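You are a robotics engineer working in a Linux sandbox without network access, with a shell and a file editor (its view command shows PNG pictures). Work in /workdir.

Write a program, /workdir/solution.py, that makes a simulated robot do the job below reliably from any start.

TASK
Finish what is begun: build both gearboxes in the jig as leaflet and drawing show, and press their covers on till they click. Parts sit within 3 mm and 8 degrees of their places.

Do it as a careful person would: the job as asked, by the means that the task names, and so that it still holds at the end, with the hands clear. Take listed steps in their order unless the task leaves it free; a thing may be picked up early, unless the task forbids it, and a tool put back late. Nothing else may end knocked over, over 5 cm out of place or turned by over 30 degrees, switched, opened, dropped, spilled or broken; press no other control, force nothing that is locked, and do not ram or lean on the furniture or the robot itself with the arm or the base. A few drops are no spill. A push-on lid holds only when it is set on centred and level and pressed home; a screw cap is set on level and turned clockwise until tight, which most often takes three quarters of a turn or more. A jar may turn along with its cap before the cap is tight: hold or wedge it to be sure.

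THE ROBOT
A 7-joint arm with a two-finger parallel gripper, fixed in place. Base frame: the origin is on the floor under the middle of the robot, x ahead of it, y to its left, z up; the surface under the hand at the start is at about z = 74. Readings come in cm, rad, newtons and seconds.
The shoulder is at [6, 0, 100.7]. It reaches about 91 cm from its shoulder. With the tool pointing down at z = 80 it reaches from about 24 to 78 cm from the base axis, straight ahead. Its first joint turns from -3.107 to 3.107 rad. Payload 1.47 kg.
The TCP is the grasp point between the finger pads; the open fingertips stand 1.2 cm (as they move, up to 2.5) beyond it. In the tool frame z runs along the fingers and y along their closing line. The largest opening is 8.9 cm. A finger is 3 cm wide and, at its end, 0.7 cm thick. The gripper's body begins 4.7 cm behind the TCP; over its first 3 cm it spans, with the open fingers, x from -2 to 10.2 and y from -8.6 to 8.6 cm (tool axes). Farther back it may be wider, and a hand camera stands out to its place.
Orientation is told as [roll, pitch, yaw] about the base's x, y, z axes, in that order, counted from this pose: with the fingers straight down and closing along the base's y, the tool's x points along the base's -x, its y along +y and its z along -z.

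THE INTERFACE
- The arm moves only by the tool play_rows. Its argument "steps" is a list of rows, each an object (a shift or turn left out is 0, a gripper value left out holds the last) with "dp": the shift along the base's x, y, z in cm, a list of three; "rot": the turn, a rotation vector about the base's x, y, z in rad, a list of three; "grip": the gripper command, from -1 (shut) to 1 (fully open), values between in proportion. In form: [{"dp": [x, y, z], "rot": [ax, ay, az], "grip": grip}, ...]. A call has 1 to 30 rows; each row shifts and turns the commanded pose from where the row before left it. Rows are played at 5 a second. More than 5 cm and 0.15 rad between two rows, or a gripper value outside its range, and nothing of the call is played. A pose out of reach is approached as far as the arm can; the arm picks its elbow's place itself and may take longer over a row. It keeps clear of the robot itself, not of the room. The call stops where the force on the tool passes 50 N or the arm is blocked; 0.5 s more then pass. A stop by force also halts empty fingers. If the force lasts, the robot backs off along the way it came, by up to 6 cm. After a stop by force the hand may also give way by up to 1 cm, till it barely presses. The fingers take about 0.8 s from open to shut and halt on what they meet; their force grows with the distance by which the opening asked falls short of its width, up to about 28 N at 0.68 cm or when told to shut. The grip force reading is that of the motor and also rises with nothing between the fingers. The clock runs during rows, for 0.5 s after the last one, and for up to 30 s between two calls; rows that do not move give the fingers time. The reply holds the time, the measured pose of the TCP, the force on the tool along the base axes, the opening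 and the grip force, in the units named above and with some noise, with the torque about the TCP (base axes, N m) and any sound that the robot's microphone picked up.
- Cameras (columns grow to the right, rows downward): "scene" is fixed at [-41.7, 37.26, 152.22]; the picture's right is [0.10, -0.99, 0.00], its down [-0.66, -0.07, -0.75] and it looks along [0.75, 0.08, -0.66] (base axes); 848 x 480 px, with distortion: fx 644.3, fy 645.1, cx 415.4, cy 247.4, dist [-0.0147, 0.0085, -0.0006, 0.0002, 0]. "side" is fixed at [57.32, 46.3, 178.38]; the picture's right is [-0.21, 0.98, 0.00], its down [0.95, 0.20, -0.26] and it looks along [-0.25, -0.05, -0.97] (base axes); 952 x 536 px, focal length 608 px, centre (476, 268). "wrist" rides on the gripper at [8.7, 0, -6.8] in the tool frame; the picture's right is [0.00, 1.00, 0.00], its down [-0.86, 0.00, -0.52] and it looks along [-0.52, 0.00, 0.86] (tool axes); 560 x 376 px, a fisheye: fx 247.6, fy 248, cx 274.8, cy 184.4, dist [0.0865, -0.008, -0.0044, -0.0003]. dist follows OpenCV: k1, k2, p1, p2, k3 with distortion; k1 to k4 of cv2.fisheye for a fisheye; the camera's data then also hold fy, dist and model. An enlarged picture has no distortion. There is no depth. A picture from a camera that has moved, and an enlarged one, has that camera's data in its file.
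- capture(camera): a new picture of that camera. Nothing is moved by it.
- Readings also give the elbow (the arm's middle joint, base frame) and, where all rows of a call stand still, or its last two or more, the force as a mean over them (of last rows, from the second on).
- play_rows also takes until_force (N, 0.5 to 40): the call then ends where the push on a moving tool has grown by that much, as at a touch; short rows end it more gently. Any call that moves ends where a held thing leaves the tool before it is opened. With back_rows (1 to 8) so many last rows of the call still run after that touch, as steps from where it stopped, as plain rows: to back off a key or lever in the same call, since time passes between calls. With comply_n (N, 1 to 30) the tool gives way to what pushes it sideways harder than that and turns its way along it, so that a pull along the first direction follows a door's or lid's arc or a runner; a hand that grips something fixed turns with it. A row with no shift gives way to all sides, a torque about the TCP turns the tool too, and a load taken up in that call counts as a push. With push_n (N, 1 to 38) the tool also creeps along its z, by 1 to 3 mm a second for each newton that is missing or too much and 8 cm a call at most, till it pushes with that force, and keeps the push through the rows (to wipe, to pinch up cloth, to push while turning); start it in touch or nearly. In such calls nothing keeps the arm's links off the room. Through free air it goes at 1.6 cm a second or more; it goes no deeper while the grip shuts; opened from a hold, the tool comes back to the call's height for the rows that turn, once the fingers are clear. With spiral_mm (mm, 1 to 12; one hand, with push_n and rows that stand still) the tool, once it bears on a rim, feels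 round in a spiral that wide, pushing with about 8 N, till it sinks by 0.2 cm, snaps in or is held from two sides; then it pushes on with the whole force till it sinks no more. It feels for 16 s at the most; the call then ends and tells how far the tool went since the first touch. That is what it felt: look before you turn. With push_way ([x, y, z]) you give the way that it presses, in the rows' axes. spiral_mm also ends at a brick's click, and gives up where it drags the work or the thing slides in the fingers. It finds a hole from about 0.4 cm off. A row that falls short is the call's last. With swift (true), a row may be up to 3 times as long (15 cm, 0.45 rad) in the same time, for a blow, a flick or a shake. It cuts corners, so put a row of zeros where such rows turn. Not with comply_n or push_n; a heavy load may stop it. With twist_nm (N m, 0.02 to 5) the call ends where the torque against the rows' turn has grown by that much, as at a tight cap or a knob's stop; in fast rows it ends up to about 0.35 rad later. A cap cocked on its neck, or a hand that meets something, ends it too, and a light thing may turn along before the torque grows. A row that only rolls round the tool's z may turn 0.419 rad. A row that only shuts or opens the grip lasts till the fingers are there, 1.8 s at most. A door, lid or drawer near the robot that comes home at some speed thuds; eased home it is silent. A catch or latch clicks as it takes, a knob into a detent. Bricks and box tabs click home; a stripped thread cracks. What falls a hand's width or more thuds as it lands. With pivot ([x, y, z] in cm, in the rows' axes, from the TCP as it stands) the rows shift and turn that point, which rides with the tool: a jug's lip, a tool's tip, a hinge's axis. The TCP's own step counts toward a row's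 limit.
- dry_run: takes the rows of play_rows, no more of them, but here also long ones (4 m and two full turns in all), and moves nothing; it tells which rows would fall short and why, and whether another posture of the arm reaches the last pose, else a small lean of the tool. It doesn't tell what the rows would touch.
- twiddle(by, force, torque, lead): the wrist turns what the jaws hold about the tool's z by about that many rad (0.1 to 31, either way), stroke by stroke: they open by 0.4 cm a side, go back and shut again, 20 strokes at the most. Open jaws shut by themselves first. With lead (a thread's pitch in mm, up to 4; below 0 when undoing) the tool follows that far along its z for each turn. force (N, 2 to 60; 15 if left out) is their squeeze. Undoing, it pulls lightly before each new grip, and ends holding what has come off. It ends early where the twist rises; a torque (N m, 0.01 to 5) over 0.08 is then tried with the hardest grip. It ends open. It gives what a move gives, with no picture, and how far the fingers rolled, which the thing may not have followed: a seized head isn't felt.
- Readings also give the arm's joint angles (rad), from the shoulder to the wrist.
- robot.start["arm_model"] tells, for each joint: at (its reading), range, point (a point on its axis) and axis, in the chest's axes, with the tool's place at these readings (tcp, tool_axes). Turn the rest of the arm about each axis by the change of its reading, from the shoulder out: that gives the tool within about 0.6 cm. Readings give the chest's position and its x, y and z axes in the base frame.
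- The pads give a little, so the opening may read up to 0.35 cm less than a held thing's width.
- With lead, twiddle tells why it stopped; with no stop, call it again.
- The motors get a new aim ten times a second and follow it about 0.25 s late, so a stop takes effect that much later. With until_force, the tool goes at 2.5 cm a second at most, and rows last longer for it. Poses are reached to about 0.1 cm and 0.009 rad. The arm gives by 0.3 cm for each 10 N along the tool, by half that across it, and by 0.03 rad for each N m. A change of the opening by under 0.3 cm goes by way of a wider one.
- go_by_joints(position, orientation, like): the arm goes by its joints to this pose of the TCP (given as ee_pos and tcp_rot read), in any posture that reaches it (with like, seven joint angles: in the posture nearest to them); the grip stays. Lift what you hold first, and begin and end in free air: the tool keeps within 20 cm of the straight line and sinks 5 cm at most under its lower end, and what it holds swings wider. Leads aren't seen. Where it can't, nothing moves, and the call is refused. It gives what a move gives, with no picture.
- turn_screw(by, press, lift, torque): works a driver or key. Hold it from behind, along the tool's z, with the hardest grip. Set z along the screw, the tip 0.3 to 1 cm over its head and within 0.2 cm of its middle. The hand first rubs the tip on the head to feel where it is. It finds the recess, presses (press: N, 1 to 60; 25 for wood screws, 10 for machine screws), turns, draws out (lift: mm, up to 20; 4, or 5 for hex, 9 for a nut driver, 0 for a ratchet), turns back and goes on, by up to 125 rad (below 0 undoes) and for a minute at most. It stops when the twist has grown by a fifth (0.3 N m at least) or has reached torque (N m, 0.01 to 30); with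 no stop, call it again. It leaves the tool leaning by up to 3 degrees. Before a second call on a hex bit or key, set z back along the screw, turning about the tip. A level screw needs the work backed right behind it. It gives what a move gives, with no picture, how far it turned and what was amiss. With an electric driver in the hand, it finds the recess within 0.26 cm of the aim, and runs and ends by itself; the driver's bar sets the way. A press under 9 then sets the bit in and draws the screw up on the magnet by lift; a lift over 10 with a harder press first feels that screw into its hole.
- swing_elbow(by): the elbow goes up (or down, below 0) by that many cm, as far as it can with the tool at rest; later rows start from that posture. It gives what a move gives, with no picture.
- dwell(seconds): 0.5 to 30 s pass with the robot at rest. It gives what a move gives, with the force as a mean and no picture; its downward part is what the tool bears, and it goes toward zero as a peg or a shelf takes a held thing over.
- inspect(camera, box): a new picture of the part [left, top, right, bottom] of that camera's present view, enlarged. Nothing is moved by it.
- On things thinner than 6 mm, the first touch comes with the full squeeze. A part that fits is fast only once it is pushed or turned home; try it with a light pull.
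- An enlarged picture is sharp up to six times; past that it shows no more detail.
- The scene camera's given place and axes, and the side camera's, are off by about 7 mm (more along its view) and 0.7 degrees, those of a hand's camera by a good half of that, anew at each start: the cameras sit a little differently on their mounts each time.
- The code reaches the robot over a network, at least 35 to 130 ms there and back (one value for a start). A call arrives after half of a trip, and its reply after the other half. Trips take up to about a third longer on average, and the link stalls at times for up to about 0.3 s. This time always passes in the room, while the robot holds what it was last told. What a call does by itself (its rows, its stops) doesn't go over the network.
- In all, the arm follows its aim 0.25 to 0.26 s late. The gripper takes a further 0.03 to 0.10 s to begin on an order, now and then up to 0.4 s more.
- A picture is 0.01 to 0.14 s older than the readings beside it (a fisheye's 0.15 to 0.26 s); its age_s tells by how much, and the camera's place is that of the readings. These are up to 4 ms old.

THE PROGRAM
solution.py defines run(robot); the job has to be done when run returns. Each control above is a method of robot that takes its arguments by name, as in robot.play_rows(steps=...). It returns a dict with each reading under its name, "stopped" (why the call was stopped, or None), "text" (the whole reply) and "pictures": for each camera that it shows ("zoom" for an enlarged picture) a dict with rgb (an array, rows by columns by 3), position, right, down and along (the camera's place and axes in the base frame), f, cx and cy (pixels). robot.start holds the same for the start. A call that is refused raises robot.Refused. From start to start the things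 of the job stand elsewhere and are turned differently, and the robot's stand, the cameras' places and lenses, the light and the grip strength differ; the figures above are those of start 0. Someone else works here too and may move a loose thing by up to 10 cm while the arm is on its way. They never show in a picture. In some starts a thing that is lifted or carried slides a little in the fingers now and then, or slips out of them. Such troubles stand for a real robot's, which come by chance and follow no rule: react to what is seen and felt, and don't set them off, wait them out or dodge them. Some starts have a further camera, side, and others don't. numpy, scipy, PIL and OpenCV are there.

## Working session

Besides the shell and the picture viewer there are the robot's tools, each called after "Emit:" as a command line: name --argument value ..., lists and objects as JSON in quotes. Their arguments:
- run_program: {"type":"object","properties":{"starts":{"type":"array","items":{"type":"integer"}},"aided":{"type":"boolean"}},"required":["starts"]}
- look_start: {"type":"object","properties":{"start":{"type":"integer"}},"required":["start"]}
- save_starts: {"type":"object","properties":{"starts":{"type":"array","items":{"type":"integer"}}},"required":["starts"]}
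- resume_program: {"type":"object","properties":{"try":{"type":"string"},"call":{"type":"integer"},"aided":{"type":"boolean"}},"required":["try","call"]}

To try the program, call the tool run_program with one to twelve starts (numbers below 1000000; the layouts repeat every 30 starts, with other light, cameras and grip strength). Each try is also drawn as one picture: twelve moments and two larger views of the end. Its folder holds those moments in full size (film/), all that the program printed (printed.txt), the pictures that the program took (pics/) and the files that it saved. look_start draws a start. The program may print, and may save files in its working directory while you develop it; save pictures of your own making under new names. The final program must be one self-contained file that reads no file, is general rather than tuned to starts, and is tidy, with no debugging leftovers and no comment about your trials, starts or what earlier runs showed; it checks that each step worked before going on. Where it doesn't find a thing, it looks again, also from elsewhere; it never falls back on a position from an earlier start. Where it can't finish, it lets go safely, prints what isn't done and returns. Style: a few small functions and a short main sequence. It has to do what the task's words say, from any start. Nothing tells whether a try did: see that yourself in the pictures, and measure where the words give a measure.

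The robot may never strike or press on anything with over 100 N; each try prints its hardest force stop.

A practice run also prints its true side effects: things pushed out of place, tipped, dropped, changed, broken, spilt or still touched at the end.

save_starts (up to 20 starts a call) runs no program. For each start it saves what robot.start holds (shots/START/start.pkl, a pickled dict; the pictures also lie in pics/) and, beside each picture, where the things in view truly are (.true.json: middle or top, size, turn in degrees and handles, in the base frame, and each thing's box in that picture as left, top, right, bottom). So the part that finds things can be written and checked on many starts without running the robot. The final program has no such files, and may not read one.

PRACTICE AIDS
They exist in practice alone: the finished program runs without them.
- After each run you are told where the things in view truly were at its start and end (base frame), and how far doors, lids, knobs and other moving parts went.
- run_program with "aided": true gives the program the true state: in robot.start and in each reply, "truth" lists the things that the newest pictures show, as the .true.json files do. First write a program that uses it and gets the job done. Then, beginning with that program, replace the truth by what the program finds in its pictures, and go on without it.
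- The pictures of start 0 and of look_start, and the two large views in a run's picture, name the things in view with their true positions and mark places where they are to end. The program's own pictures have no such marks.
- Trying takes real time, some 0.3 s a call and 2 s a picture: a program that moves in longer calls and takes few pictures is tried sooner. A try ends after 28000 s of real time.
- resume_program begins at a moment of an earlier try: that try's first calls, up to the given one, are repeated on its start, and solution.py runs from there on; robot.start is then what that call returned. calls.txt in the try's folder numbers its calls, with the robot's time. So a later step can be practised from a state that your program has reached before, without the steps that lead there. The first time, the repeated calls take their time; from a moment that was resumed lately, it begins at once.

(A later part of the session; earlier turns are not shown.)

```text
qwrxv3P7R7Qsa4Y1yoe+p2Lx23ribPdK1xlb5BR64JV9gPJuDe4Z42wwr7BM+4vXOGe4SrXBWav/Y1aF3zrH/Imnt85pTHGmFOd+Pv2cb616jnq+z/0q9Q59muo+hlVOBam7zs08/tY6Tisclz2vPd2bTHWFeP+53YP6FhXjGsVD/3OxeO29cTZ7hWusjfIqHXBKvuBZNwb3LNGWGHf4Bn3F65wz3CV6wKz1/5GrQt+79LZfVkTz++c0hhjzKlO/H37ON9a9Rz1O6/8deoc+zVU/YwqHAvT9x2a+X2sdBxWOS573nu7thjrinH/c7sHdKwrxrWKh37n4nHbeuJs9wpX2Rtk1Lpglf1AMu4N7lkjrLBv8Iz7C1e4Z7jKdYHZa3+j1gUf/0LexPM7pzTGGHOqE3/fPs63Vj1Hve/J3Dn2a6j6GVU4FqbvOzTz+1jpOKxyXPa893ZtMdYV4/7ndg/oWFeMaxUP/c7F47b1xNnuFa6yN8iodcEq+4Fk3Bvcs0ZYYd/gGfcXrnDPcJXrArPX/katC97/x7yJ53dOaYwx5lQn/r59nG+teo761IO/SZ1jv4aqn1GFY2H6vkMzv4+VjsMqx2XPe2/XFmNdMe5/bveAjnXFuFbx0O9cPG5bT5ztXuEqe4OMWhessh9Ixr3BPWuEFfYNnnF/4Qr3DFe5LjB77W/UuuDL3n2eNvH8zimNMcac6sTft4/zrVXPUd9x/tvUOfZrqPoZVTgWpu87NPP7WOk4rHJc9rz3dm0x1hXj/ud2D+hYV4xrFQ/9zsXjtvXE2e4VrrI3yKh1wSr7gWTcG9yzRlhh3+AZ9xeucM9wlesCs9f+Rq0Lfv1zeRPP75zSmJdunnjv2YsublxcvfXyRz7ygRsfvHr94Ytrd157xaWzxy6u3fWpiwcu3nLp/PKDt12++45PXlx7za3brt5zcfPTL/7/t986/9jFlStX3vP8C/79j0tnL/ybbr7r8u/vOgMAAAAAAAAAAAAAAAAAAAAAAAAAAAAAAAAAAAAAAAAAAAAAAAAAAAAAAAAAAAAAAAAAAAAAAAAAAAAAAAAAAAAAAAAAAAAAAAAAAAAAAAAAAAAAAAAAAACA/3LOrHx5US/AbwuiCAKKKIIoIoogiogiiCKiCKKIKIIoIoogiogiiCKiCKKIKIIoIoogiogiiCKiCIiiKAKiKIqAKIoiIIqiCIiiKAKiKIqAKIoiIIqiCIiiKAKiKIqAKCKKIIqIIogiogiiiCiCKCKKIIqIIogiogiiiCiCKCKKIIqIIogiogiiiCiCKCKKgCiKIiCKogiIoigCoiiKgCiKIiCKogiIoigCoiiKgCiKIiCKmgiIoigCoogogigiiiCKiCKIIqIIoogogigiiiCKiCKIIqIIoogogigiiiCKiCKIIqIIoo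goAqIoioAoiiIgiqIIiKIoAqIoioAoiiIgiqIIiKIoAqIoioAoiiIgiogiiCKiCKKIKIIoIoogiogiiCKiCKKIKIIoIoogiogiiCKiCKKIKIIoIoogiogiIIqiCIiiKAKiKIqAKIoiIIqiCIiiKAKiKIqAKIoiIIqiCIiiKAKiKIqAKCKKIIqIIogiogiiiCiCKCKKIIqIIogiogiiiCiCKCKKIIqIIogiogiiiCgCOiSKgCiKIiCKogiIoigCoiiKgCiKIiCKogiIoigCoiiKgCiKIiCKogiIIqIIoogogigiiiCKiCKIIqIIoogogigiiiCKiCKIIqIIoogogigiiiCKiCKIIqIIiKIoAqIoioAoiiIgiqIIiKIoAqIoioAoiiIgiqIIiKIoAqIoioAoiiIgiogiiCKiCKKIKIIoIoogiogiiCKiCKKIKIIoIoogiogiaCKiCKKIKIIoIoqADIkiIIqiCIiiKAKiKIqAKIoiIIqiCIiiKAKiKIqAKIoiIIqiCIiiKAKiiCiCKCKKIIqIIogiogiiiCiCKCKKIIqIIogiogiiiCiCKCKKIIqIIogiogiiiCgCoiiKgCiKIiCKogiIoigCoiiKgCiKIiCKogiIoigCoiiKgCiKIiCK+EaCKCKKIIqIIogiogiiiCiCKCKKIIqIIogiogiiiCiCKCKKIIqIIogiogiiiCgCoiiKgCiKIiCKogiIoigCoiiKgCiKIiCKogiIoigCoiiKgCiKIiCKogiIIqIIoogogigiiiCKiCKIIqIIoogogigiiiCKiCKIIqIIoogogigiiiCKiCKIIqIIiKIoAqIoioAoiiIgiqIIiKIoAqIoioAoiiIgiqIIiKIoAqIoioAoIoogiogiiCKiCKKIKIIoIoogiogiiCKiCKKIKIIoIoogiogiiCKiCKKIKIIoIoqAKIoiIIqiCIiiKAKiKIqAKIoiIIqiCIiiKAKiKIqAKIoiIIqiCIiiKAKiiCiCKCKKIIqIIogiogiiiCiCKCKKIIqIIogiogiiiCiCKCKKIIqIIogiogiiiCgCoiiKgCiKIiCKogiIoigCoiiKgCiKIiCKogiIoigCoiiKgCiKIiCKiCKIIqIIoogogigiiiCKiCKIIqIIoogogigiiiCKiCKIIqIIoogogigiiiCKiCIgiqIIiKIoAqIoioAoiiIgiqIIiKIoAqIoioAoiiIgiqIIiKIoAqIoioAoIoogiogiiCKiCKKIKIIoIoogiogiiCKiCKKIKIIoIoqgiYgiiCKiCKKIKIIoIoqAKIoiIIqiCIiiKAKiKIqAKIoiIIqiCIiiKAKiKIqAKIoiIIqiCIgiogiiiCiCKCKKIIqIIogiogiiiCiCKCKKIIqIIogiogiiiCiCKCKKIIqIIogiogiIoigCoiiKgCiKIiCKogiIoigCoiiKgCiKIiCKogiIoigCoiiKgCiKIiCKiCKIIqIIoogogigiiiCKiCKIIqIIoocoggoiiiB/iCJoIKIICogoggoiiiCCiCJoIKIIEogoggYiiqB7iCLIIKIIQogoguwhiiCCiCJIIKIIKogoggKCKCJ/IIooIYgiCgiiiAyCKKKJIIpoIogimgiiiCaCKCKKIIqIIogiogiiiCiCKCKKIIqIIogiogiiiCiCKCKKIIqIIogiogiiOPC/yfP/9zV2/RsGfGg7H9F5WF66o+qrDsOi6EOb8bj6SAAAAAAAAAAAAAAAAAAAAAAAAAAAAAAAAAAAAAAAAAAAAAAAAAAAAAAAAAAAAAAAAAAAAAAAAAAAAAAAAAAAAAAAAAAAAAAAAAAAAAAAAAAAAAAAAAAAAAAAAAAAAAAAAAAAAAAAAAAAAAAAAAAAAAAAAAAAAAAAAAAAAAAAAAAAAAAAAAAAAAAAAAAAAAAAAAAAAAAAAAAAAAAAAAAAAAAAAAAAAAAAAP63J+78z/+4uHFx9dG3/QuZo+zR")))
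    P = lambda a: Pose(*a); K = {k.name: k for k in LEAFLET_ORDER}
    b.hand = hand; hand.fix = P(s['fix']); b.tray = P(s['tray']); b.jig = P(s['jig']); b.housings = [P(h) for h in s['housings']]
    b.plan = Sheet(b.tray @ Pose.of(20, -2), (130, 60), .1); b.forks = [b.tray @ f for f in FORKS]; b.table_colour = s['colour']
    b.parts = [Part(K[n], P(p), l) for n, p, l in s['parts']]; b.ground = s['ground']; b.on_table = s['on_table']
    np.savez_compressed('ground.npz', ground=b.ground, on_table=b.on_table)
Bench.__init__ = _init
_inst, _cnt = install, [0]
def install(b, part, n):
    _cnt[0] += 1
    if 4 < _cnt[0] <= 18: _inst(b, part, n)
_run2 = run
def run(robot):
    a = robot.dwell(seconds=.5); a = dict(a); a['pictures'] = robot.capture(camera='wrist')['pictures']
    class W:
        start = a; Refused = robot.Refused
        def __getattr__(s, k): return getattr(robot, k)
    _run2(W())
```

```bash
cd /workdir && wc -l src/*.py && ls dev runs && cat src/10_base.py
```

```text
  277 src/10_base.py
  119 src/15_models.py
   84 src/20_calibrate.py
  149 src/30_fit.py
  253 src/40_bench.py
  139 src/50_plan.py
  183 src/60_job.py
 1204 total
dev:
aided1.py
brief.py
cal3.pkl
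cal9.pkl
calls.py
corr3.npy
ed.py
ev.sh
ev2.sh
exp_cal.py
exp_drop.py
exp_geo.py
exp_rel.py
exp_settle.py
far.py
firsts.py
geo.py
hooks.py
inh.py
lay.py
ld.py
lib0.py
lib1.py
mk.sh
mont.py
ov.py
rec.py
rel.py
res_snip.py
resume.py
show.sh
st.py
t_bias.py
t_cal.py
t_cal2.py
t_cal3.py
t_col.py
t_col2.py
t_edge.py
t_end.py
t_far.py
t_fit1.py
t_fork.py
t_house.py
t_house2.py
t_hx.py
t_in.py
t_lean.py
t_list.py
t_map.py
t_maps.py
t_maps2.py
t_over.py
t_pawl.py
t_rack.py
t_seat.py
t_slot.py
t_soft.py
t_tone.py
t_v.py
t_v2.py

runs:
003_start7
004_start3
005_start3
006_start3
007_start3
008_start3
009_start0
009_start12
009_start20
009_start21
009_start22
009_start24
009_start27
009_start9
010_start1
010_start2
010_start20
010_start4
011_start10
011_start11
011_start13
011_start14
011_start15
011_start16
011_start5
011_start7
011_start8
011_start9
012_start10
012_start15
012_start7
013_start24
013_start27
013_start9
014_start13
014_start19
014_start2
014_start4
015_start2
016_start0
017_start0
017_start2
018_start2
019_start0
020_start0
020_start1
020_start10
020_start15
020_start16
020_start22
020_start3
020_start4
020_start6
020_start7
021_start1
021_start11
021_start22
021_start4
021_start6
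021_start8
"""Builds both slide gearboxes in the jig, in the leaflet's order, and presses their covers on.

Lengths are in cm, angles in rad. A fixture's frame has x along the gearbox (from the motor to the
rack), y away from the robot and z up. The hand's frame is the base frame while the tool points
down unturned: the camera is on its -x side and the fingers close along its y.
"""
import contextlib
import itertools
from dataclasses import dataclass

import cv2
import numpy as np
from scipy import ndimage
from scipy.optimize import least_squares, linear_sum_assignment, minimize
from scipy.spatial import ConvexHull
from scipy.spatial.transform import Rotation

UP = np.array([0.0, 0.0, 1.0])
SHOULDER = np.array([6.0, 0.0, 100.7])
TABLE_Z = 74.0
FULL_OPENING = 8.9

CRUISE_Z = 80.5
ATTEMPTS = 16


class Trouble(Exception):
    """A step can't be finished."""


# ---------------------------------------------------------------- poses and pictures

class Pose:
    """A rigid placement: origin p and axes R."""

    def __init__(self, p=(0, 0, 0), R=np.eye(3)):
        self.p, self.R = np.array(p, float), R

    @staticmethod
    def of(x=0.0, y=0.0, z=0.0, roll=0.0, pitch=0.0, yaw=0.0):
        return Pose((x, y, z), Rotation.from_euler("xyz", (roll, pitch, yaw)).as_matrix())

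    def __call__(self, points):
        return np.asarray(points, float) @ self.R.T + self.p

    def __matmul__(self, other):
        return Pose(self(other.p), self.R @ other.R)

    def inverse(self):
        return Pose(-self.p @ self.R, self.R.T)

    def shifted(self, by):
        return Pose(self.p + by, self.R)

    def at_height(self, z):
        return Pose((*self.p[:2], z), self.R)

    def nudged(self, by):
        """Shifted by by[:3] and turned about its origin by by[3:], both in base axes."""
        return Pose(self.p + by[:3], Rotation.from_rotvec(by[3:]).as_matrix() @ self.R)

    def minus(self, other):
        """The nudge that leads from other to this pose."""
        return np.r_[self.p - other.p, Rotation.from_matrix(self.R @ other.R.T).as_rotvec()]

    def backed(self, by):
        """Shifted along its own z."""
        return self.shifted(by * self.R[:, 2])

    @property
    def yaw(self):
        return np.arctan2(self.R[1, 0] - self.R[0, 1], self.R[0, 0] + self.R[1, 1])


class View:
    """A picture with its camera; fix corrects the camera's given place on its mount."""

    def __init__(self, picture, fix=Pose()):
        self.picture, self.rgb = picture, picture["rgb"]
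        axes = np.array([picture[k] for k in ("right", "down", "along")]).T
        self.camera = Pose(picture["position"], Rotation.from_matrix(axes).as_matrix()) @ fix
        self.focal = np.array([picture["f"], picture.get("fy", picture["f"])])
        self.centre = np.array([picture["cx"], picture["cy"]])

    def project(self, points):
        q = (points - self.camera.p) @ self.camera.R
        if self.picture.get("model") != "fisheye":
            return self.centre + self.focal * q[..., :2] / np.maximum(q[..., 2:], 1e-3)
        radius = np.hypot(q[..., :1], q[..., 1:2]) + 1e-9
        angle = np.arctan2(radius, q[..., 2:])
        angle = angle * np.polyval([*self.picture["dist"][::-1], 1], np.minimum(angle, 1.4) ** 2)
        return self.centre + self.focal * q[..., :2] * angle / radius

    def middle(self, z):
        """The point at this height that an enlarged picture shows in its middle."""
        ray = self.camera.R @ np.r_[(np.divide(self.rgb.shape[1::-1], 2) - self.centre) / self.focal, 1]
        return self.camera.p + ray * (z - self.camera.p[2]) / ray[2]

    def sample(self, points):
        """The picture's colours at a grid of points; zero outside the picture."""
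        return cv2.remap(np.float32(self.rgb), np.float32(self.project(points)), None, cv2.INTER_LINEAR)


class Sheet:
    """A grid of points on the x-y plane of a frame, to draw pictures to scale on."""

    def __init__(self, frame, size, step):
        self.frame, self.step = frame, step
        x, y = (np.arange(-round(s / 2 / step), round(s / 2 / step) + 1) * step for s in size)
        self.corner = np.array([x[0], y[0]])
        self.points = frame(np.dstack([*np.meshgrid(x, y), np.zeros((len(y), len(x)))]))

    def pose(self, cell, turn=0.0):
        return self.frame @ Pose.of(*(self.corner + np.array(cell) * self.step), yaw=turn)

    def cells(self, points):
        return ((points - self.frame.p) @ self.frame.R[:, :2] - self.corner) / self.step

    def read(self, values, points):
        """Of the values that the cells hold, those under the points."""
        cells = np.clip(self.cells(points).round().astype(int), 0, np.subtract(values.shape[::-1], 1))
        return values[cells[..., 1], cells[..., 0]]


def blueness(rgb):
    return np.log((rgb[..., 2] + 4) / (rgb[..., 0] + 4))


def outlines(mask):
    return cv2.findContours(mask.astype(np.uint8), cv2.RETR_EXTERNAL, cv2.CHAIN_APPROX_NONE)[0]


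def long_box(outline):
    """Middle, length, width and direction of the smallest rectangle round an outline."""
    middle, (length, width), turn = cv2.minAreaRect(outline)
    if length < width:
        length, width, turn = width, length, turn + 90
    return middle, length, width, np.radians(turn)


# ---------------------------------------------------------------- the hand

def tip_depth(opening):
    """How far the fingertips stand below the TCP at this opening."""
    return 5.5 * np.sqrt(1 - (opening / 11 - 0.148) ** 2) - 3.0


def wrapped(angle):
    return (angle + np.pi) % (2 * np.pi) - np.pi


def bearing(pose):
    return np.arctan2(pose.p[1], pose.p[0] - SHOULDER[0])


def wrist_yaw(pose):
    """The pose's yaw, counted within the one full turn that the last joint has there."""
    return bearing(pose) - (bearing(pose) - pose.yaw) % (2 * np.pi)


def in_reach(pose):
    """Whether the arm is long enough for the pose, and the last joint is well off its ends."""
    wrist = pose.backed(24.7).p - SHOULDER
    return (np.linalg.norm(wrist) < 71 and np.hypot(*wrist[:2]) > 22
            and abs(bearing(pose) - wrist_yaw(pose) - np.pi) < 2.6)


def leaning(point, angle):
    """A frame at the point whose z leans toward the robot, so that a hand in it reaches farther."""
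    way = np.cross(point - SHOULDER, UP)
    return Pose(point).nudged(np.r_[0, 0, 0, angle * way / np.linalg.norm(way)])


class Hand:
    """Moves the hand and takes its pictures."""

    def __init__(self, robot):
        self.robot, self.reading = robot, robot.start
        self.opening, self.sounds = FULL_OPENING, []
        self.lens, self.fix = robot.start["pictures"]["wrist"], Pose()
        self.mount = self.pose.inverse() @ View(self.lens).camera
        self.take_stock()

    @property
    def pose(self):
        return Pose.of(*self.reading["ee_pos"], *self.reading["tcp_rot"])

    @property
    def width(self):
        return self.reading["grip_width"]

    def take_stock(self):
        """Takes the present pose as the one that the next row starts from."""
        joints, self.aim = self.reading["joint angles"], self.pose
        rough = bearing(self.aim) - np.pi - joints[6]
        self.yaw = rough + wrapped(self.aim.yaw - rough)

    def row(self, nudge=np.zeros(6)):
        grip = float(np.clip(2 * self.opening / FULL_OPENING - 1, -1, 1))
        return {"dp": nudge[:3].tolist(), "rot": nudge[3:].tolist(), "grip": grip}

    def play(self, rows, **options):
        """Plays rows; tells whether all of them ran."""
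        for first in range(0, len(rows), 30):
            self.reading = self.robot.play_rows(steps=rows[first:first + 30], **options)
            self.sounds += [line for line in self.reading["text"].splitlines() if line.startswith("heard")]
            if self.reading["stopped"] or "out of reach" in self.reading["text"]:
                self.take_stock()
                return False
        return True

    def rows_to(self, goal, step):
        """Rows along the straight line to goal, turning the way that the last joint allows."""
        start, first_yaw, last_yaw = self.aim, self.yaw, wrist_yaw(goal)
        leans = [Rotation.from_matrix(p.R @ Pose.of(yaw=-p.yaw).R).as_rotvec() for p in (start, goal)]
        turn = abs(last_yaw - first_yaw) + np.linalg.norm(leans[1] - leans[0])
        count = int(max(np.linalg.norm(goal.p - start.p) / step, turn / 0.14) - 1e-3) + 1
        rows = []
        for t in np.arange(1, count + 1) / count:
            self.yaw = first_yaw + t * (last_yaw - first_yaw)
            upright = Pose.of(*(start.p + t * (goal.p - start.p)), yaw=self.yaw)
            pose = upright.nudged(np.r_[0, 0, 0, leans[0] + t * (leans[1] - leans[0])])
            rows.append(self.row(pose.minus(self.aim)))
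            self.aim = pose
        return rows

    def go(self, *poses, step=4.5, **options):
        """Goes through the poses with a short rest at each; tells whether nothing stopped it."""
        rows = []
        for pose in poses:
            rows += self.rows_to(pose, step) + [self.row()]
        return self.play(rows, **options)

    def settle(self, goal, tolerance):
        """Comes down on goal again and again, till it is met within the tolerance (hand axes)."""
        for count in range(30):
            miss = self.pose.minus(goal)
            if (np.abs(miss[:3] @ goal.R) < np.multiply(tolerance, 1 + count / 20)).all():
                return True
            self.aim = self.aim.nudged(miss / (count + 2))
            if not self.play(self.rows_to(goal.backed(0.2), 1) + self.rows_to(goal, 1) + [self.row()] * 2):
                break
        return False

    def feel_to(self, goal, force, step=0.4):
        """Goes slowly to goal, stopping at a touch; tells whether it got there."""
        return self.go(goal, step=step, until_force=force) or np.linalg.norm(self.pose.p - goal.p) < 0.12

    def open_to(self, opening, rows=3):
        self.opening = opening
        self.play([self.row()] * rows)

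    def unwind(self):
        """Brings the elbow back over the line from shoulder to hand."""
        pose = self.aim
        joints = [bearing(pose), 0, 0, 2, 0, 1, bearing(pose) - wrist_yaw(pose) - np.pi]
        with contextlib.suppress(self.robot.Refused):
            self.reading = self.robot.go_by_joints(
                position=pose.p.tolist(), orientation=Rotation.from_matrix(pose.R).as_euler("xyz").tolist(), like=joints)
        self.take_stock()

    def look(self):
        self.reading = self.robot.dwell(seconds=1)
        return View(self.robot.capture(camera="wrist")["pictures"]["wrist"], self.fix)

    def zoom(self, points, rest=True):
        """An enlarged picture of the part of the hand camera's view that holds these points."""
        if rest:
            self.reading = self.robot.dwell(seconds=1)
        lens = View(self.lens)
        lens.camera = self.pose @ self.mount @ self.fix
        pixels = np.clip(lens.project(points), 0, lens.rgb.shape[1::-1])
        low, high = pixels.min(0), pixels.max(0)
        half = max(45, (high - low).max() / 2 + 4)
        box = np.r_[(low + high) / 2 - half, (low + high) / 2 + half]
        box = np.clip(box, 0, lens.rgb.shape[1::-1] * 2).astype(int).tolist()
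        return View(self.robot.inspect(camera="wrist", box=box)["pictures"]["zoom"], self.fix)
```

```bash
cd /workdir && cat src/15_models.py src/20_calibrate.py
```

```text
# ---------------------------------------------------------------- the things

def box(x, y, z):
    """The corners of a box, from its spans."""
    return np.array(list(itertools.product(x, y, z)), float)


def drum(diameter, span, axis=1, flats=9.0):
    """The corners of a cylinder round the x or y axis, perhaps cut flat above and below."""
    angles = np.linspace(0, 2 * np.pi, 16, endpoint=False)
    ring = diameter / 2 * np.c_[np.cos(angles), np.sin(angles)]
    ring[:, 1] = np.clip(ring[:, 1], -flats / 2, flats / 2)
    return np.vstack([np.insert(ring, axis, end, axis=1) for end in span])


def axle(*hub):
    return [("steel", drum(0.18, (-1.1, hub[0]))), ("steel", drum(0.18, (hub[1], 1.1)))]


def filled(corners, step):
    """Points all through a convex piece."""
    spans = [np.linspace(low, high, int((high - low) / step) + 2) for low, high in zip(corners.min(0), corners.max(0))]
    grid, faces = box(*spans), ConvexHull(corners).equations
    return np.vstack([corners, grid[(grid @ faces[:, :3].T + faces[:, 3]).max(1) < 1e-6]])


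class Shape:
    """Convex pieces, each given by its colour and corners; the first is the most telling."""

    def __init__(self, *pieces):
        self.colours, self.pieces = zip(*pieces)
        self.corners = np.vstack(self.pieces)
        self.splits = np.cumsum([len(piece) for piece in self.pieces])[:-1]
        self.middles = np.array([piece.mean(0) for piece in self.pieces])
        self.radius = np.linalg.norm(self.corners, axis=1).max()


@dataclass(eq=False)
class Kind:
    """A sort of part. Its frame is that of its seat, which is given in the housing's frame."""
    name: str
    shape: Shape
    seat: tuple
    tips: tuple = (0, 0, -0.55)    # where the fingertips hold it on the way to its seat
    width: float = 2.2             # how wide it is there
    rolls: tuple = range(-60, 61, 20)    # how it may come to lie, in degrees about its x
    pitches: tuple = (0,)                # and about its y
    on_axle: bool = True

    @property
    def round(self):
        return self.on_axle and len(self.pitches) == 1


@dataclass(eq=False)
class Part:
    kind: Kind
    pose: Pose
    lost: bool = False     # it may be anywhere; its pose is where it was last known to be
    askew: bool = False    # it is about where its pose says, but may lie anyhow


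MOTOR = Kind("motor", Shape(
    ("blue", drum(2, (-1.5, -1), 0, 1.54)), ("blue", drum(0.9, (-1.68, -1.5), 0)),
    ("grey", drum(2, (-1, 1), 0, 1.54)), ("white", drum(0.55, (1.18, 1.62), 0))),
    (-3.88, 0, 1.85), (-0.3, 0, -0.25), 1.94, (0, 90), (0, -90), False)
CROWN = Kind("crown wheel", Shape(
    ("green", drum(1.4, (0.34, 0.6))), ("green", drum(0.5, (-0.6, 0.34))), *axle(-0.6, 0.6)),
    (-1.73, 0, 1.8), (0, 0.03, -0.55))
PAWL = Kind("stop pawl", Shape(
    ("white", box((-1.25, 1.15), (-0.5, -0.22), (-0.55, -0.25))), ("white", drum(0.52, (-0.5, 0.15))),
    ("white", drum(0.4, (0.15, 0.58))), *axle(-0.5, 0.58)), (0.23, 0, 1.8),
    rolls=range(-50, 51, 25), pitches=(0, 30, 90, 120, 160, 200, 240, 270, 330))
STEP = Kind("step wheel", Shape(
    ("white", drum(1.3, (-0.1, 0.12))), ("white", drum(0.52, (0.12, 0.52))), *axle(-0.1, 0.52)), (-0.76, 0, 1.8))
CAM = Kind("cam wheel", Shape(
    ("yellow", drum(1.42, (0.2, 0.48))), ("yellow", drum(0.5, (-0.08, 0.2))), *axle(-0.08, 0.48)),
    (1.25, 0, 1.8), (0, 0.03, -0.55))
RACK = Kind("rack", Shape(
    ("slate", box((-2.3, 1.9), (-0.075, 0.595), (-0.3, 0.15))), ("white", box((1.9, 2.3), (-0.05, 0.57), (-0.3, 0.15))),
    ("slate", box((1.15, 1.85), (-0.6, -0.075), (-0.3, 0.3)))),
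    (4.35, 0, 1.4), (-0.6, 0.26, -0.2), 0.67, (0, 90, 180, 270), (0,), False)
COVER = Kind("cover", Shape(
    ("dark", box((-5.7, 2.08), (-1.3, 1.3), (-0.5, 0.5))), ("dark", box((2.08, 5.7), (-1, 1), (-0.5, 0.5)))),
    (0, 0, 2.5), (-0.5, 0, -0.15), 2.6, (0, 90), (0,), False)
LEAFLET_ORDER = (MOTOR, CROWN, PAWL, STEP, CAM, RACK, COVER)

HOUSING = Shape(*[("housing", box(*spans)) for spans in (
    ((-5.58, 2.08), (-1.3, 1.3), (1.97, 2)), ((2.08, 5.7), (-1, 1), (1.07, 1.1)),
    ((-5.7, -5.58), (-1.3, -1.05), (1.97, 2)), ((-5.7, -5.58), (1.05, 1.3), (1.97, 2)),
    ((2.08, 5.7), (0.78, 1), (1.1, 2)), ((2.08, 4.6), (-1, -0.78), (1.1, 2)))])
NOTCH = 0.31
SLOT_X, SLOT_WIDTH = 6.12, 1.56    # the gap in the jig's end wall that the rack lies in
JIG_TOP = 2.0
POCKETS = (Pose.of(0, 2.2), Pose.of(0, -2.2))
JIG = Shape(*[("black", box((-5.8, 5.8), y, (1.9, JIG_TOP))) for y in ((0.85, 3.55), (-3.55, -0.85))],
            *[("table", box((-5.8, 5.8), y, (1.9, JIG_TOP))) for y in ((3.55, 4.3), (-0.85, 0.85), (-4.3, -3.55))],
            *[("table", box(x, (-4.3, 4.3), (1.9, JIG_TOP))) for x in ((5.8, 6.5), (-6.5, -5.8))],
            *[("dark", box(x, (-1.15, 1.15), (0, 0.3))) for x in ((6.5, 8.7), (-8.7, -6.5))])

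TRAY_SIZE = (18.8, 11.0)
TRAY_TOP = 0.6
TRAY_SCREWS = box((-8.8, 8.8), (-4.9, 4.9), (0.7,))
FORKS = [Pose(spot) for spot in box((-6.6, -2.2, 2.2, 6.6), (-2.4, 2.6), (1.6,))]
TRAY = Shape(("blue", box((-9.4, 9.4), (-5.5, 5.5), (0, TRAY_TOP))),
             *[("blue", fork(box((-0.38, 0.38), y, (-1, 0.25)))) for fork in FORKS for y in ((0.72, 0.9), (-0.9, -0.72))])

# Ranges of yellowness, greenness and brightness (logarithms, with the table's colour as the gauge).
COLOURS = {"table": ((0.13, 0.5), (-0.16, 0.04), (-2.0, 0.9)), "housing": ((-9, 0.22), (-9, 9), (-9, 9)),
           "white": ((-0.3, 0.13), (-0.1, 0.12), (-0.7, 9)), "steel": ((-0.35, 0.15), (-0.1, 0.15), (-1.1, 9)),
           "grey": ((-0.35, 0.14), (-0.1, 0.2), (-1.5, 9)), "dark": ((-0.35, 0.14), (-9, 9), (-9, 9)),
           "slate": ((-0.35, 0.12), (0.01, 0.22), (-1.6, 9)),
           "green": ((0.45, 9), (0.06, 9), (-1.6, 9)), "yellow": ((0.6, 9), (-0.3, 0.03), (-0.95, 9)),
           "blue": ((-9, -0.95), (-9, 9), (-9, 9)), "black": ((-0.5, 0.3), (-9, 9), (-9, -1.1))}
COLOUR_BLUR = np.array([0.05, 0.04, 0.25], np.float32)
TABLE_TINT = np.array([1.1, 1.03, 0.92], np.float32)
TONE_AXES = np.array([[0.5, -1, 1 / 3], [1, 1, 1 / 3], [-1.5, 0, 1 / 3]], np.float32)


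# ---------------------------------------------------------------- the tray, and the camera's place on the hand

def spot_tray(view):
    """The misfit and rough frame of the blue patch that is most like the tray."""
    sheet = Sheet(Pose((40, 10, TABLE_Z + TRAY_TOP)), (110, 170), 0.3)
    blue = ndimage.binary_closing(blueness(view.sample(sheet.points)) > 0.38)
    best = (np.inf, None)
    for outline in outlines(blue):
        middle, length, width, turn = long_box(outline)
        misfit = np.abs(np.array([length, width]) * sheet.step / TRAY_SIZE - 1).sum()
        misfit += 1 - cv2.contourArea(outline) / max(length * width, 1)
        if misfit < best[0]:
            frame = sheet.pose(middle, turn).at_height(TABLE_Z)
            faces_robot = frame.R[:, 1] @ (frame.p - SHOULDER) < 0
            best = (misfit, frame @ Pose.of(yaw=np.pi * faces_robot))
    return best


def screw_pixels(view, tray, slack):
    """Pairs of a screw's place on the tray and its pixel, for the screws that show clearly."""
    sheet = Sheet(tray.shifted(TRAY_SCREWS[0, 2] * UP), np.add(TRAY_SIZE, 5), 0.025)
    blue = cv2.GaussianBlur(blueness(view.sample(sheet.points)), None, 1)
    labels, _ = ndimage.label(blue < np.median(blue[blue > 0.38]) - 0.25)
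    pairs = []
    for label, area in enumerate(np.bincount(labels.ravel()) * sheet.step ** 2):
        if 0.2 < area < 0.55:
            middle, axes, _ = cv2.fitEllipse(cv2.convexHull(outlines(labels == label)[0]))
            spot = sheet.pose(middle).p
            gaps = np.linalg.norm(tray(TRAY_SCREWS) - spot, axis=1)
            if gaps.min() < slack and max(axes) < 1.35 * min(axes):
                pairs.append((TRAY_SCREWS[gaps.argmin()], view.project(spot)))
    return pairs


def solve_mount(pictures, rough):
    """The hand camera's true place on its mount and the tray's frame, from pictures of its screws."""
    def unpack(x):
        return Pose().nudged(x[:6]), rough @ Pose.of(x[6], x[7], yaw=x[8])

    def misses(x):
        fix, tray = unpack(x)
        return np.concatenate([x[:3], 60 * x[3:6], *(View(picture, fix).project(tray(screw)) - pixel
                                                     for picture, screw, pixel in sightings)])

    best = np.zeros(9)
    for slack in (2.6, 0.7):
        fix, tray = unpack(best)
        sightings = [(picture, *pair) for picture in pictures for pair in screw_pixels(View(picture, fix), tray, slack)]
        best = least_squares(misses, best, loss="soft_l1").x
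    from_both_sides = len(sightings) > 1.3 * len(pictures)
    return unpack(best) if from_both_sides and np.median(np.abs(misses(best))) < 1.5 else None


def find_tray(hand):
    """The tray's rough frame: from the pictures of the start, or else from looks round the table."""
    views = [View(picture) for picture in hand.robot.start["pictures"].values()]
    for angle in np.radians((45, 0, 75, -35)):
        misfit, tray = min(map(spot_tray, views), key=lambda pair: pair[0])
        if misfit < 1.2:
            hand.go(Pose(tray((0, -5, 0))).at_height(hand.aim.p[2]), tray @ Pose.of(0, -2, 18))
            misfit, tray = spot_tray(hand.look())
            if misfit < 0.4:
                return tray
        hand.go(hand.aim.at_height(105), Pose.of(*SHOULDER[:2], yaw=angle) @ Pose.of(38, 0, 105, yaw=-np.pi / 2))
        views = [hand.look(), View(hand.robot.capture(camera="scene")["pictures"]["scene"])]
    raise Trouble("the tray of wheels wasn't found")


def calibrate(hand):
    """Looks at the tray's screws from both sides, corrects the hand camera, and gives the tray's frame."""
    tray, pictures = find_tray(hand), []
    for rise in (0, 2, 4):
        for yaw, way in ((np.pi, -1), (0, 1)):
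            hand.go(Pose(tray((8, -8, 14)), hand.aim.R), tray @ Pose.of(8, -8, 14, yaw=yaw))
            for x, (ahead, height) in itertools.product((-8.8 * way, 8.8 * way), ((0, 11), (6, 7))):
                hand.go(tray @ Pose.of(x + way * ahead, -1, height + rise, yaw=yaw))
                pictures.append(hand.zoom(tray(box((x - 0.8, x + 0.8), (-6.6, 6.6), (TRAY_TOP,)))).picture)
        solution = solve_mount(pictures, tray)
        if solution:
            hand.fix, tray = solution
            return tray
    raise Trouble("the tray's screws weren't seen well enough to set the hand camera by")
```

```bash
cd /workdir && cat src/30_fit.py
```

```text
# ---------------------------------------------------------------- matching shapes to pictures

FLAT, FREE = [0, 1, 5], [0, 1, 2, 3, 4, 5]
FLIP = Pose.of(yaw=np.pi)


class Sight:
    """A view drawn on a sheet, read as how well each cell matches a colour: -1 to 1, or 0 if it can't tell."""

    def __init__(self, view, sheet, table_colour):
        self.eye, self.sheet, self.maps = view.camera.p, sheet, {}
        rgb = view.sample(sheet.points)
        self.tones = np.log(rgb / table_colour * TABLE_TINT + 0.03) @ TONE_AXES
        rays = (sheet.points - self.eye) @ view.camera.R
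        above_fingers = rays[..., 1] < 0.07 * rays[..., 2]
        self.seen = above_fingers & ndimage.binary_erosion(rgb.any(2))
        self.free = self.seen.copy()

    def __getitem__(self, colour):
        if colour not in self.maps:
            low, high = np.array(COLOURS[colour], np.float32).T
            margin = (np.minimum(self.tones - low, high - self.tones) / COLOUR_BLUR).min(2)
            self.maps[colour] = np.clip(margin, -np.float32(self.seen), np.float32(self.free))
        return self.maps[colour]

    def draw(self, shape, pose, border=0):
        """A window on the sheet and, in it, the number (from 1) of the piece that each cell shows."""
        rays = pose(shape.corners) - self.eye
        cells = self.sheet.cells(self.eye + rays * (self.sheet.frame.p[2] - self.eye[2]) / rays[:, 2:])
        size = np.array(self.seen.shape[::-1])
        low = np.clip(cells.min(0) - border, 0, size - 1).astype(int)
        high = np.clip(cells.max(0) + border + 2, low + 1, size).astype(int)
        labels = np.zeros((high - low)[::-1], np.uint8)
        pieces = np.split(((cells - low) * 16).astype(np.int32), shape.splits)
        for piece in np.argsort(-np.linalg.norm(pose(shape.middles) - self.eye, axis=1)):
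            cv2.fillConvexPoly(labels, cv2.convexHull(pieces[piece]), int(piece) + 1, cv2.LINE_8, 4)
        return np.s_[low[1]:high[1], low[0]:high[0]], labels

    def account_for(self, shape, pose):
        """Keeps the cells that show this thing from speaking for another."""
        window, labels = self.draw(shape, pose, 4)
        for piece, colour in enumerate(shape.colours, 1):
            shown = ndimage.binary_dilation(labels == piece, iterations=3) & (self[colour][window] > -0.9)
            self.free[window][shown] = False
        self.maps = {}

    def match(self, shape, pose):
        """The summed match of the cells that the shape covers at this pose."""
        window, labels = self.draw(shape, pose)
        scale = (self.eye[2] - pose.p[2]) / (self.eye[2] - self.sheet.frame.p[2])
        return scale ** 2 * sum(self[colour][window][labels == piece].sum() for piece, colour in enumerate(shape.colours, 1))

    def scan(self, shape, turn, alone=0):
        """The best match of the shape with this turn anywhere on the sheet, and its pose there.

        If the shape is to lie alone, all that is round it and isn't known counts against it.
        """
        pose = self.sheet.frame @ turn
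        (rows, columns), labels = self.draw(shape, pose, 8)
        colours = np.array(["", *shape.colours])[labels]
        layers = [(self[colour], colours == colour) for colour in set(shape.colours)]
        layers += [(np.minimum(self["table"], 0) * self.free, rim_of(labels))] * alone
        answer = sum(cv2.filter2D(values, -1, np.float32(mask), borderType=cv2.BORDER_CONSTANT) for values, mask in layers)
        _, best, _, cell = cv2.minMaxLoc(answer)
        middle = [(span.start + span.stop) // 2 for span in (columns, rows)]
        return best, pose.shifted(self.sheet.pose(cell).p - self.sheet.pose(middle).p)


def rim_of(labels):
    return ndimage.binary_dilation(labels, iterations=7) & ~ndimage.binary_dilation(labels, iterations=3)


def match(sights, shape, pose):
    return sum(sight.match(shape, pose) for sight in sights)


def likeness(sights, shape, pose):
    """About 1 if the colours are right all over the shape and stop at its outline."""
    sums = np.zeros(4)
    for sight in sights:
        window, labels = sight.draw(shape, pose, 8)
        rim = rim_of(labels)
        sums += (sight.match(shape, pose), sight.seen[window][labels > 0].sum(),
                 sight[shape.colours[0]][window][rim].sum(), sight.seen[window][rim].sum())
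    return min(sums[0] / (sums[1] + 100), 0.3 - sums[2] / (sums[3] + 100))


def fit(sights, shape, pose, freedoms, reach, trials):
    """The match and the pose nearby at which the shape matches the sights best."""
    scale = np.eye(6)[freedoms] * np.r_[1, 1, 1, [1 / shape.radius] * 3]

    def misfit(x):
        trial = pose.nudged(x @ scale)
        return -match(sights, shape, trial) if -0.5 < trial.p[2] - TABLE_Z < 4.5 else 1e9

    simplex = np.vstack([np.zeros(len(scale)), reach * np.eye(len(scale))])
    result = minimize(misfit, simplex[0], method="Nelder-Mead",
                      options=dict(initial_simplex=simplex, maxfev=trials, xatol=0.004, fatol=np.inf))
    return -result.fun, pose.nudged(result.x @ scale)


def best_fit(sights, shape, guesses, freedoms):
    """Fits ever fewer of the guesses ever more finely."""
    fits = [(match(sights, shape, pose), pose) for pose in guesses]
    for keep, reach, trials in ((len(freedoms) ** 2, 0.3, 15), (3, -0.2, 30), (1, 0.1, 40), (1, -0.05, 40)):
        fits = sorted(fits, key=lambda pair: -pair[0])[:keep]
        fits = [fit(sights, shape, pose, freedoms, reach, trials * len(freedoms)) for _, pose in fits]
    return fits[0][1]


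def turns(rolls=(0,), pitches=(0,), step=20):
    """All the ways to lie with these rolls and pitches (in degrees)."""
    return [Pose.of(roll=roll, yaw=yaw) @ Pose.of(pitch=pitch)
            for roll, pitch, yaw in np.radians(box(rolls, pitches, range(0, 360, step)))]


def spot(sights, shape, ways, height):
    """Where, in views from afar, the shape most likely is; None if nothing is like it."""
    best, pose = max((sight.scan(shape, way.shifted((height - sight.sheet.frame.p[2]) * UP), alone=1)
                      for sight in sights for way in ways), key=lambda pair: pair[0])
    return best_fit(sights, shape, [pose, pose @ FLIP], FLAT) if best > 10 else None


def account_for(sights, shape, pose):
    for sight in sights:
        sight.account_for(shape, pose)


def shift_to_edges(views, strips, edges, shifts):
    """Of the shifts along the strips, the one that lays these edges on the sharpest steps in the pictures."""
    contrast = 0
    for view, strip in itertools.product(views, strips):
        shade = view.sample(strip.points).mean(2)
        slope = np.abs(ndimage.gaussian_filter(np.log(shade + 8), (6, 2), order=(0, 1)))
        slope = (np.sqrt(slope) * (ndimage.minimum_filter(shade, 25) > 0)).mean(0)
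        places = strip.corner[0] + strip.step * np.arange(len(slope))
        contrast += np.interp(np.add.outer(shifts, np.ravel(edges)), places, slope).sum(1)
    return shifts[contrast.argmax()]


def by_edges(views, housing):
    """The housing's pose, shifted to where the pictures show the edges of its walls and notches."""
    across = Sheet(housing @ Pose.of(-0.3, 0, JIG_TOP, yaw=np.pi / 2), (3.2, 4.4), 0.01)
    y = shift_to_edges(views, [across], np.outer((1, -1), (0.8, 1.15, 1.3)), np.arange(-0.12, 0.12, 0.005))
    walls = [Sheet(housing @ Pose.of(0, y + side, JIG_TOP), (5, 0.24), 0.01) for side in (-0.97, 0.97)]
    notches = np.add.outer([kind.seat[0] for kind in LEAFLET_ORDER if kind.on_axle], (-NOTCH / 2, NOTCH / 2))
    return housing @ Pose.of(shift_to_edges(views, walls, notches, np.arange(-0.15, 0.33, 0.005)), y)
```

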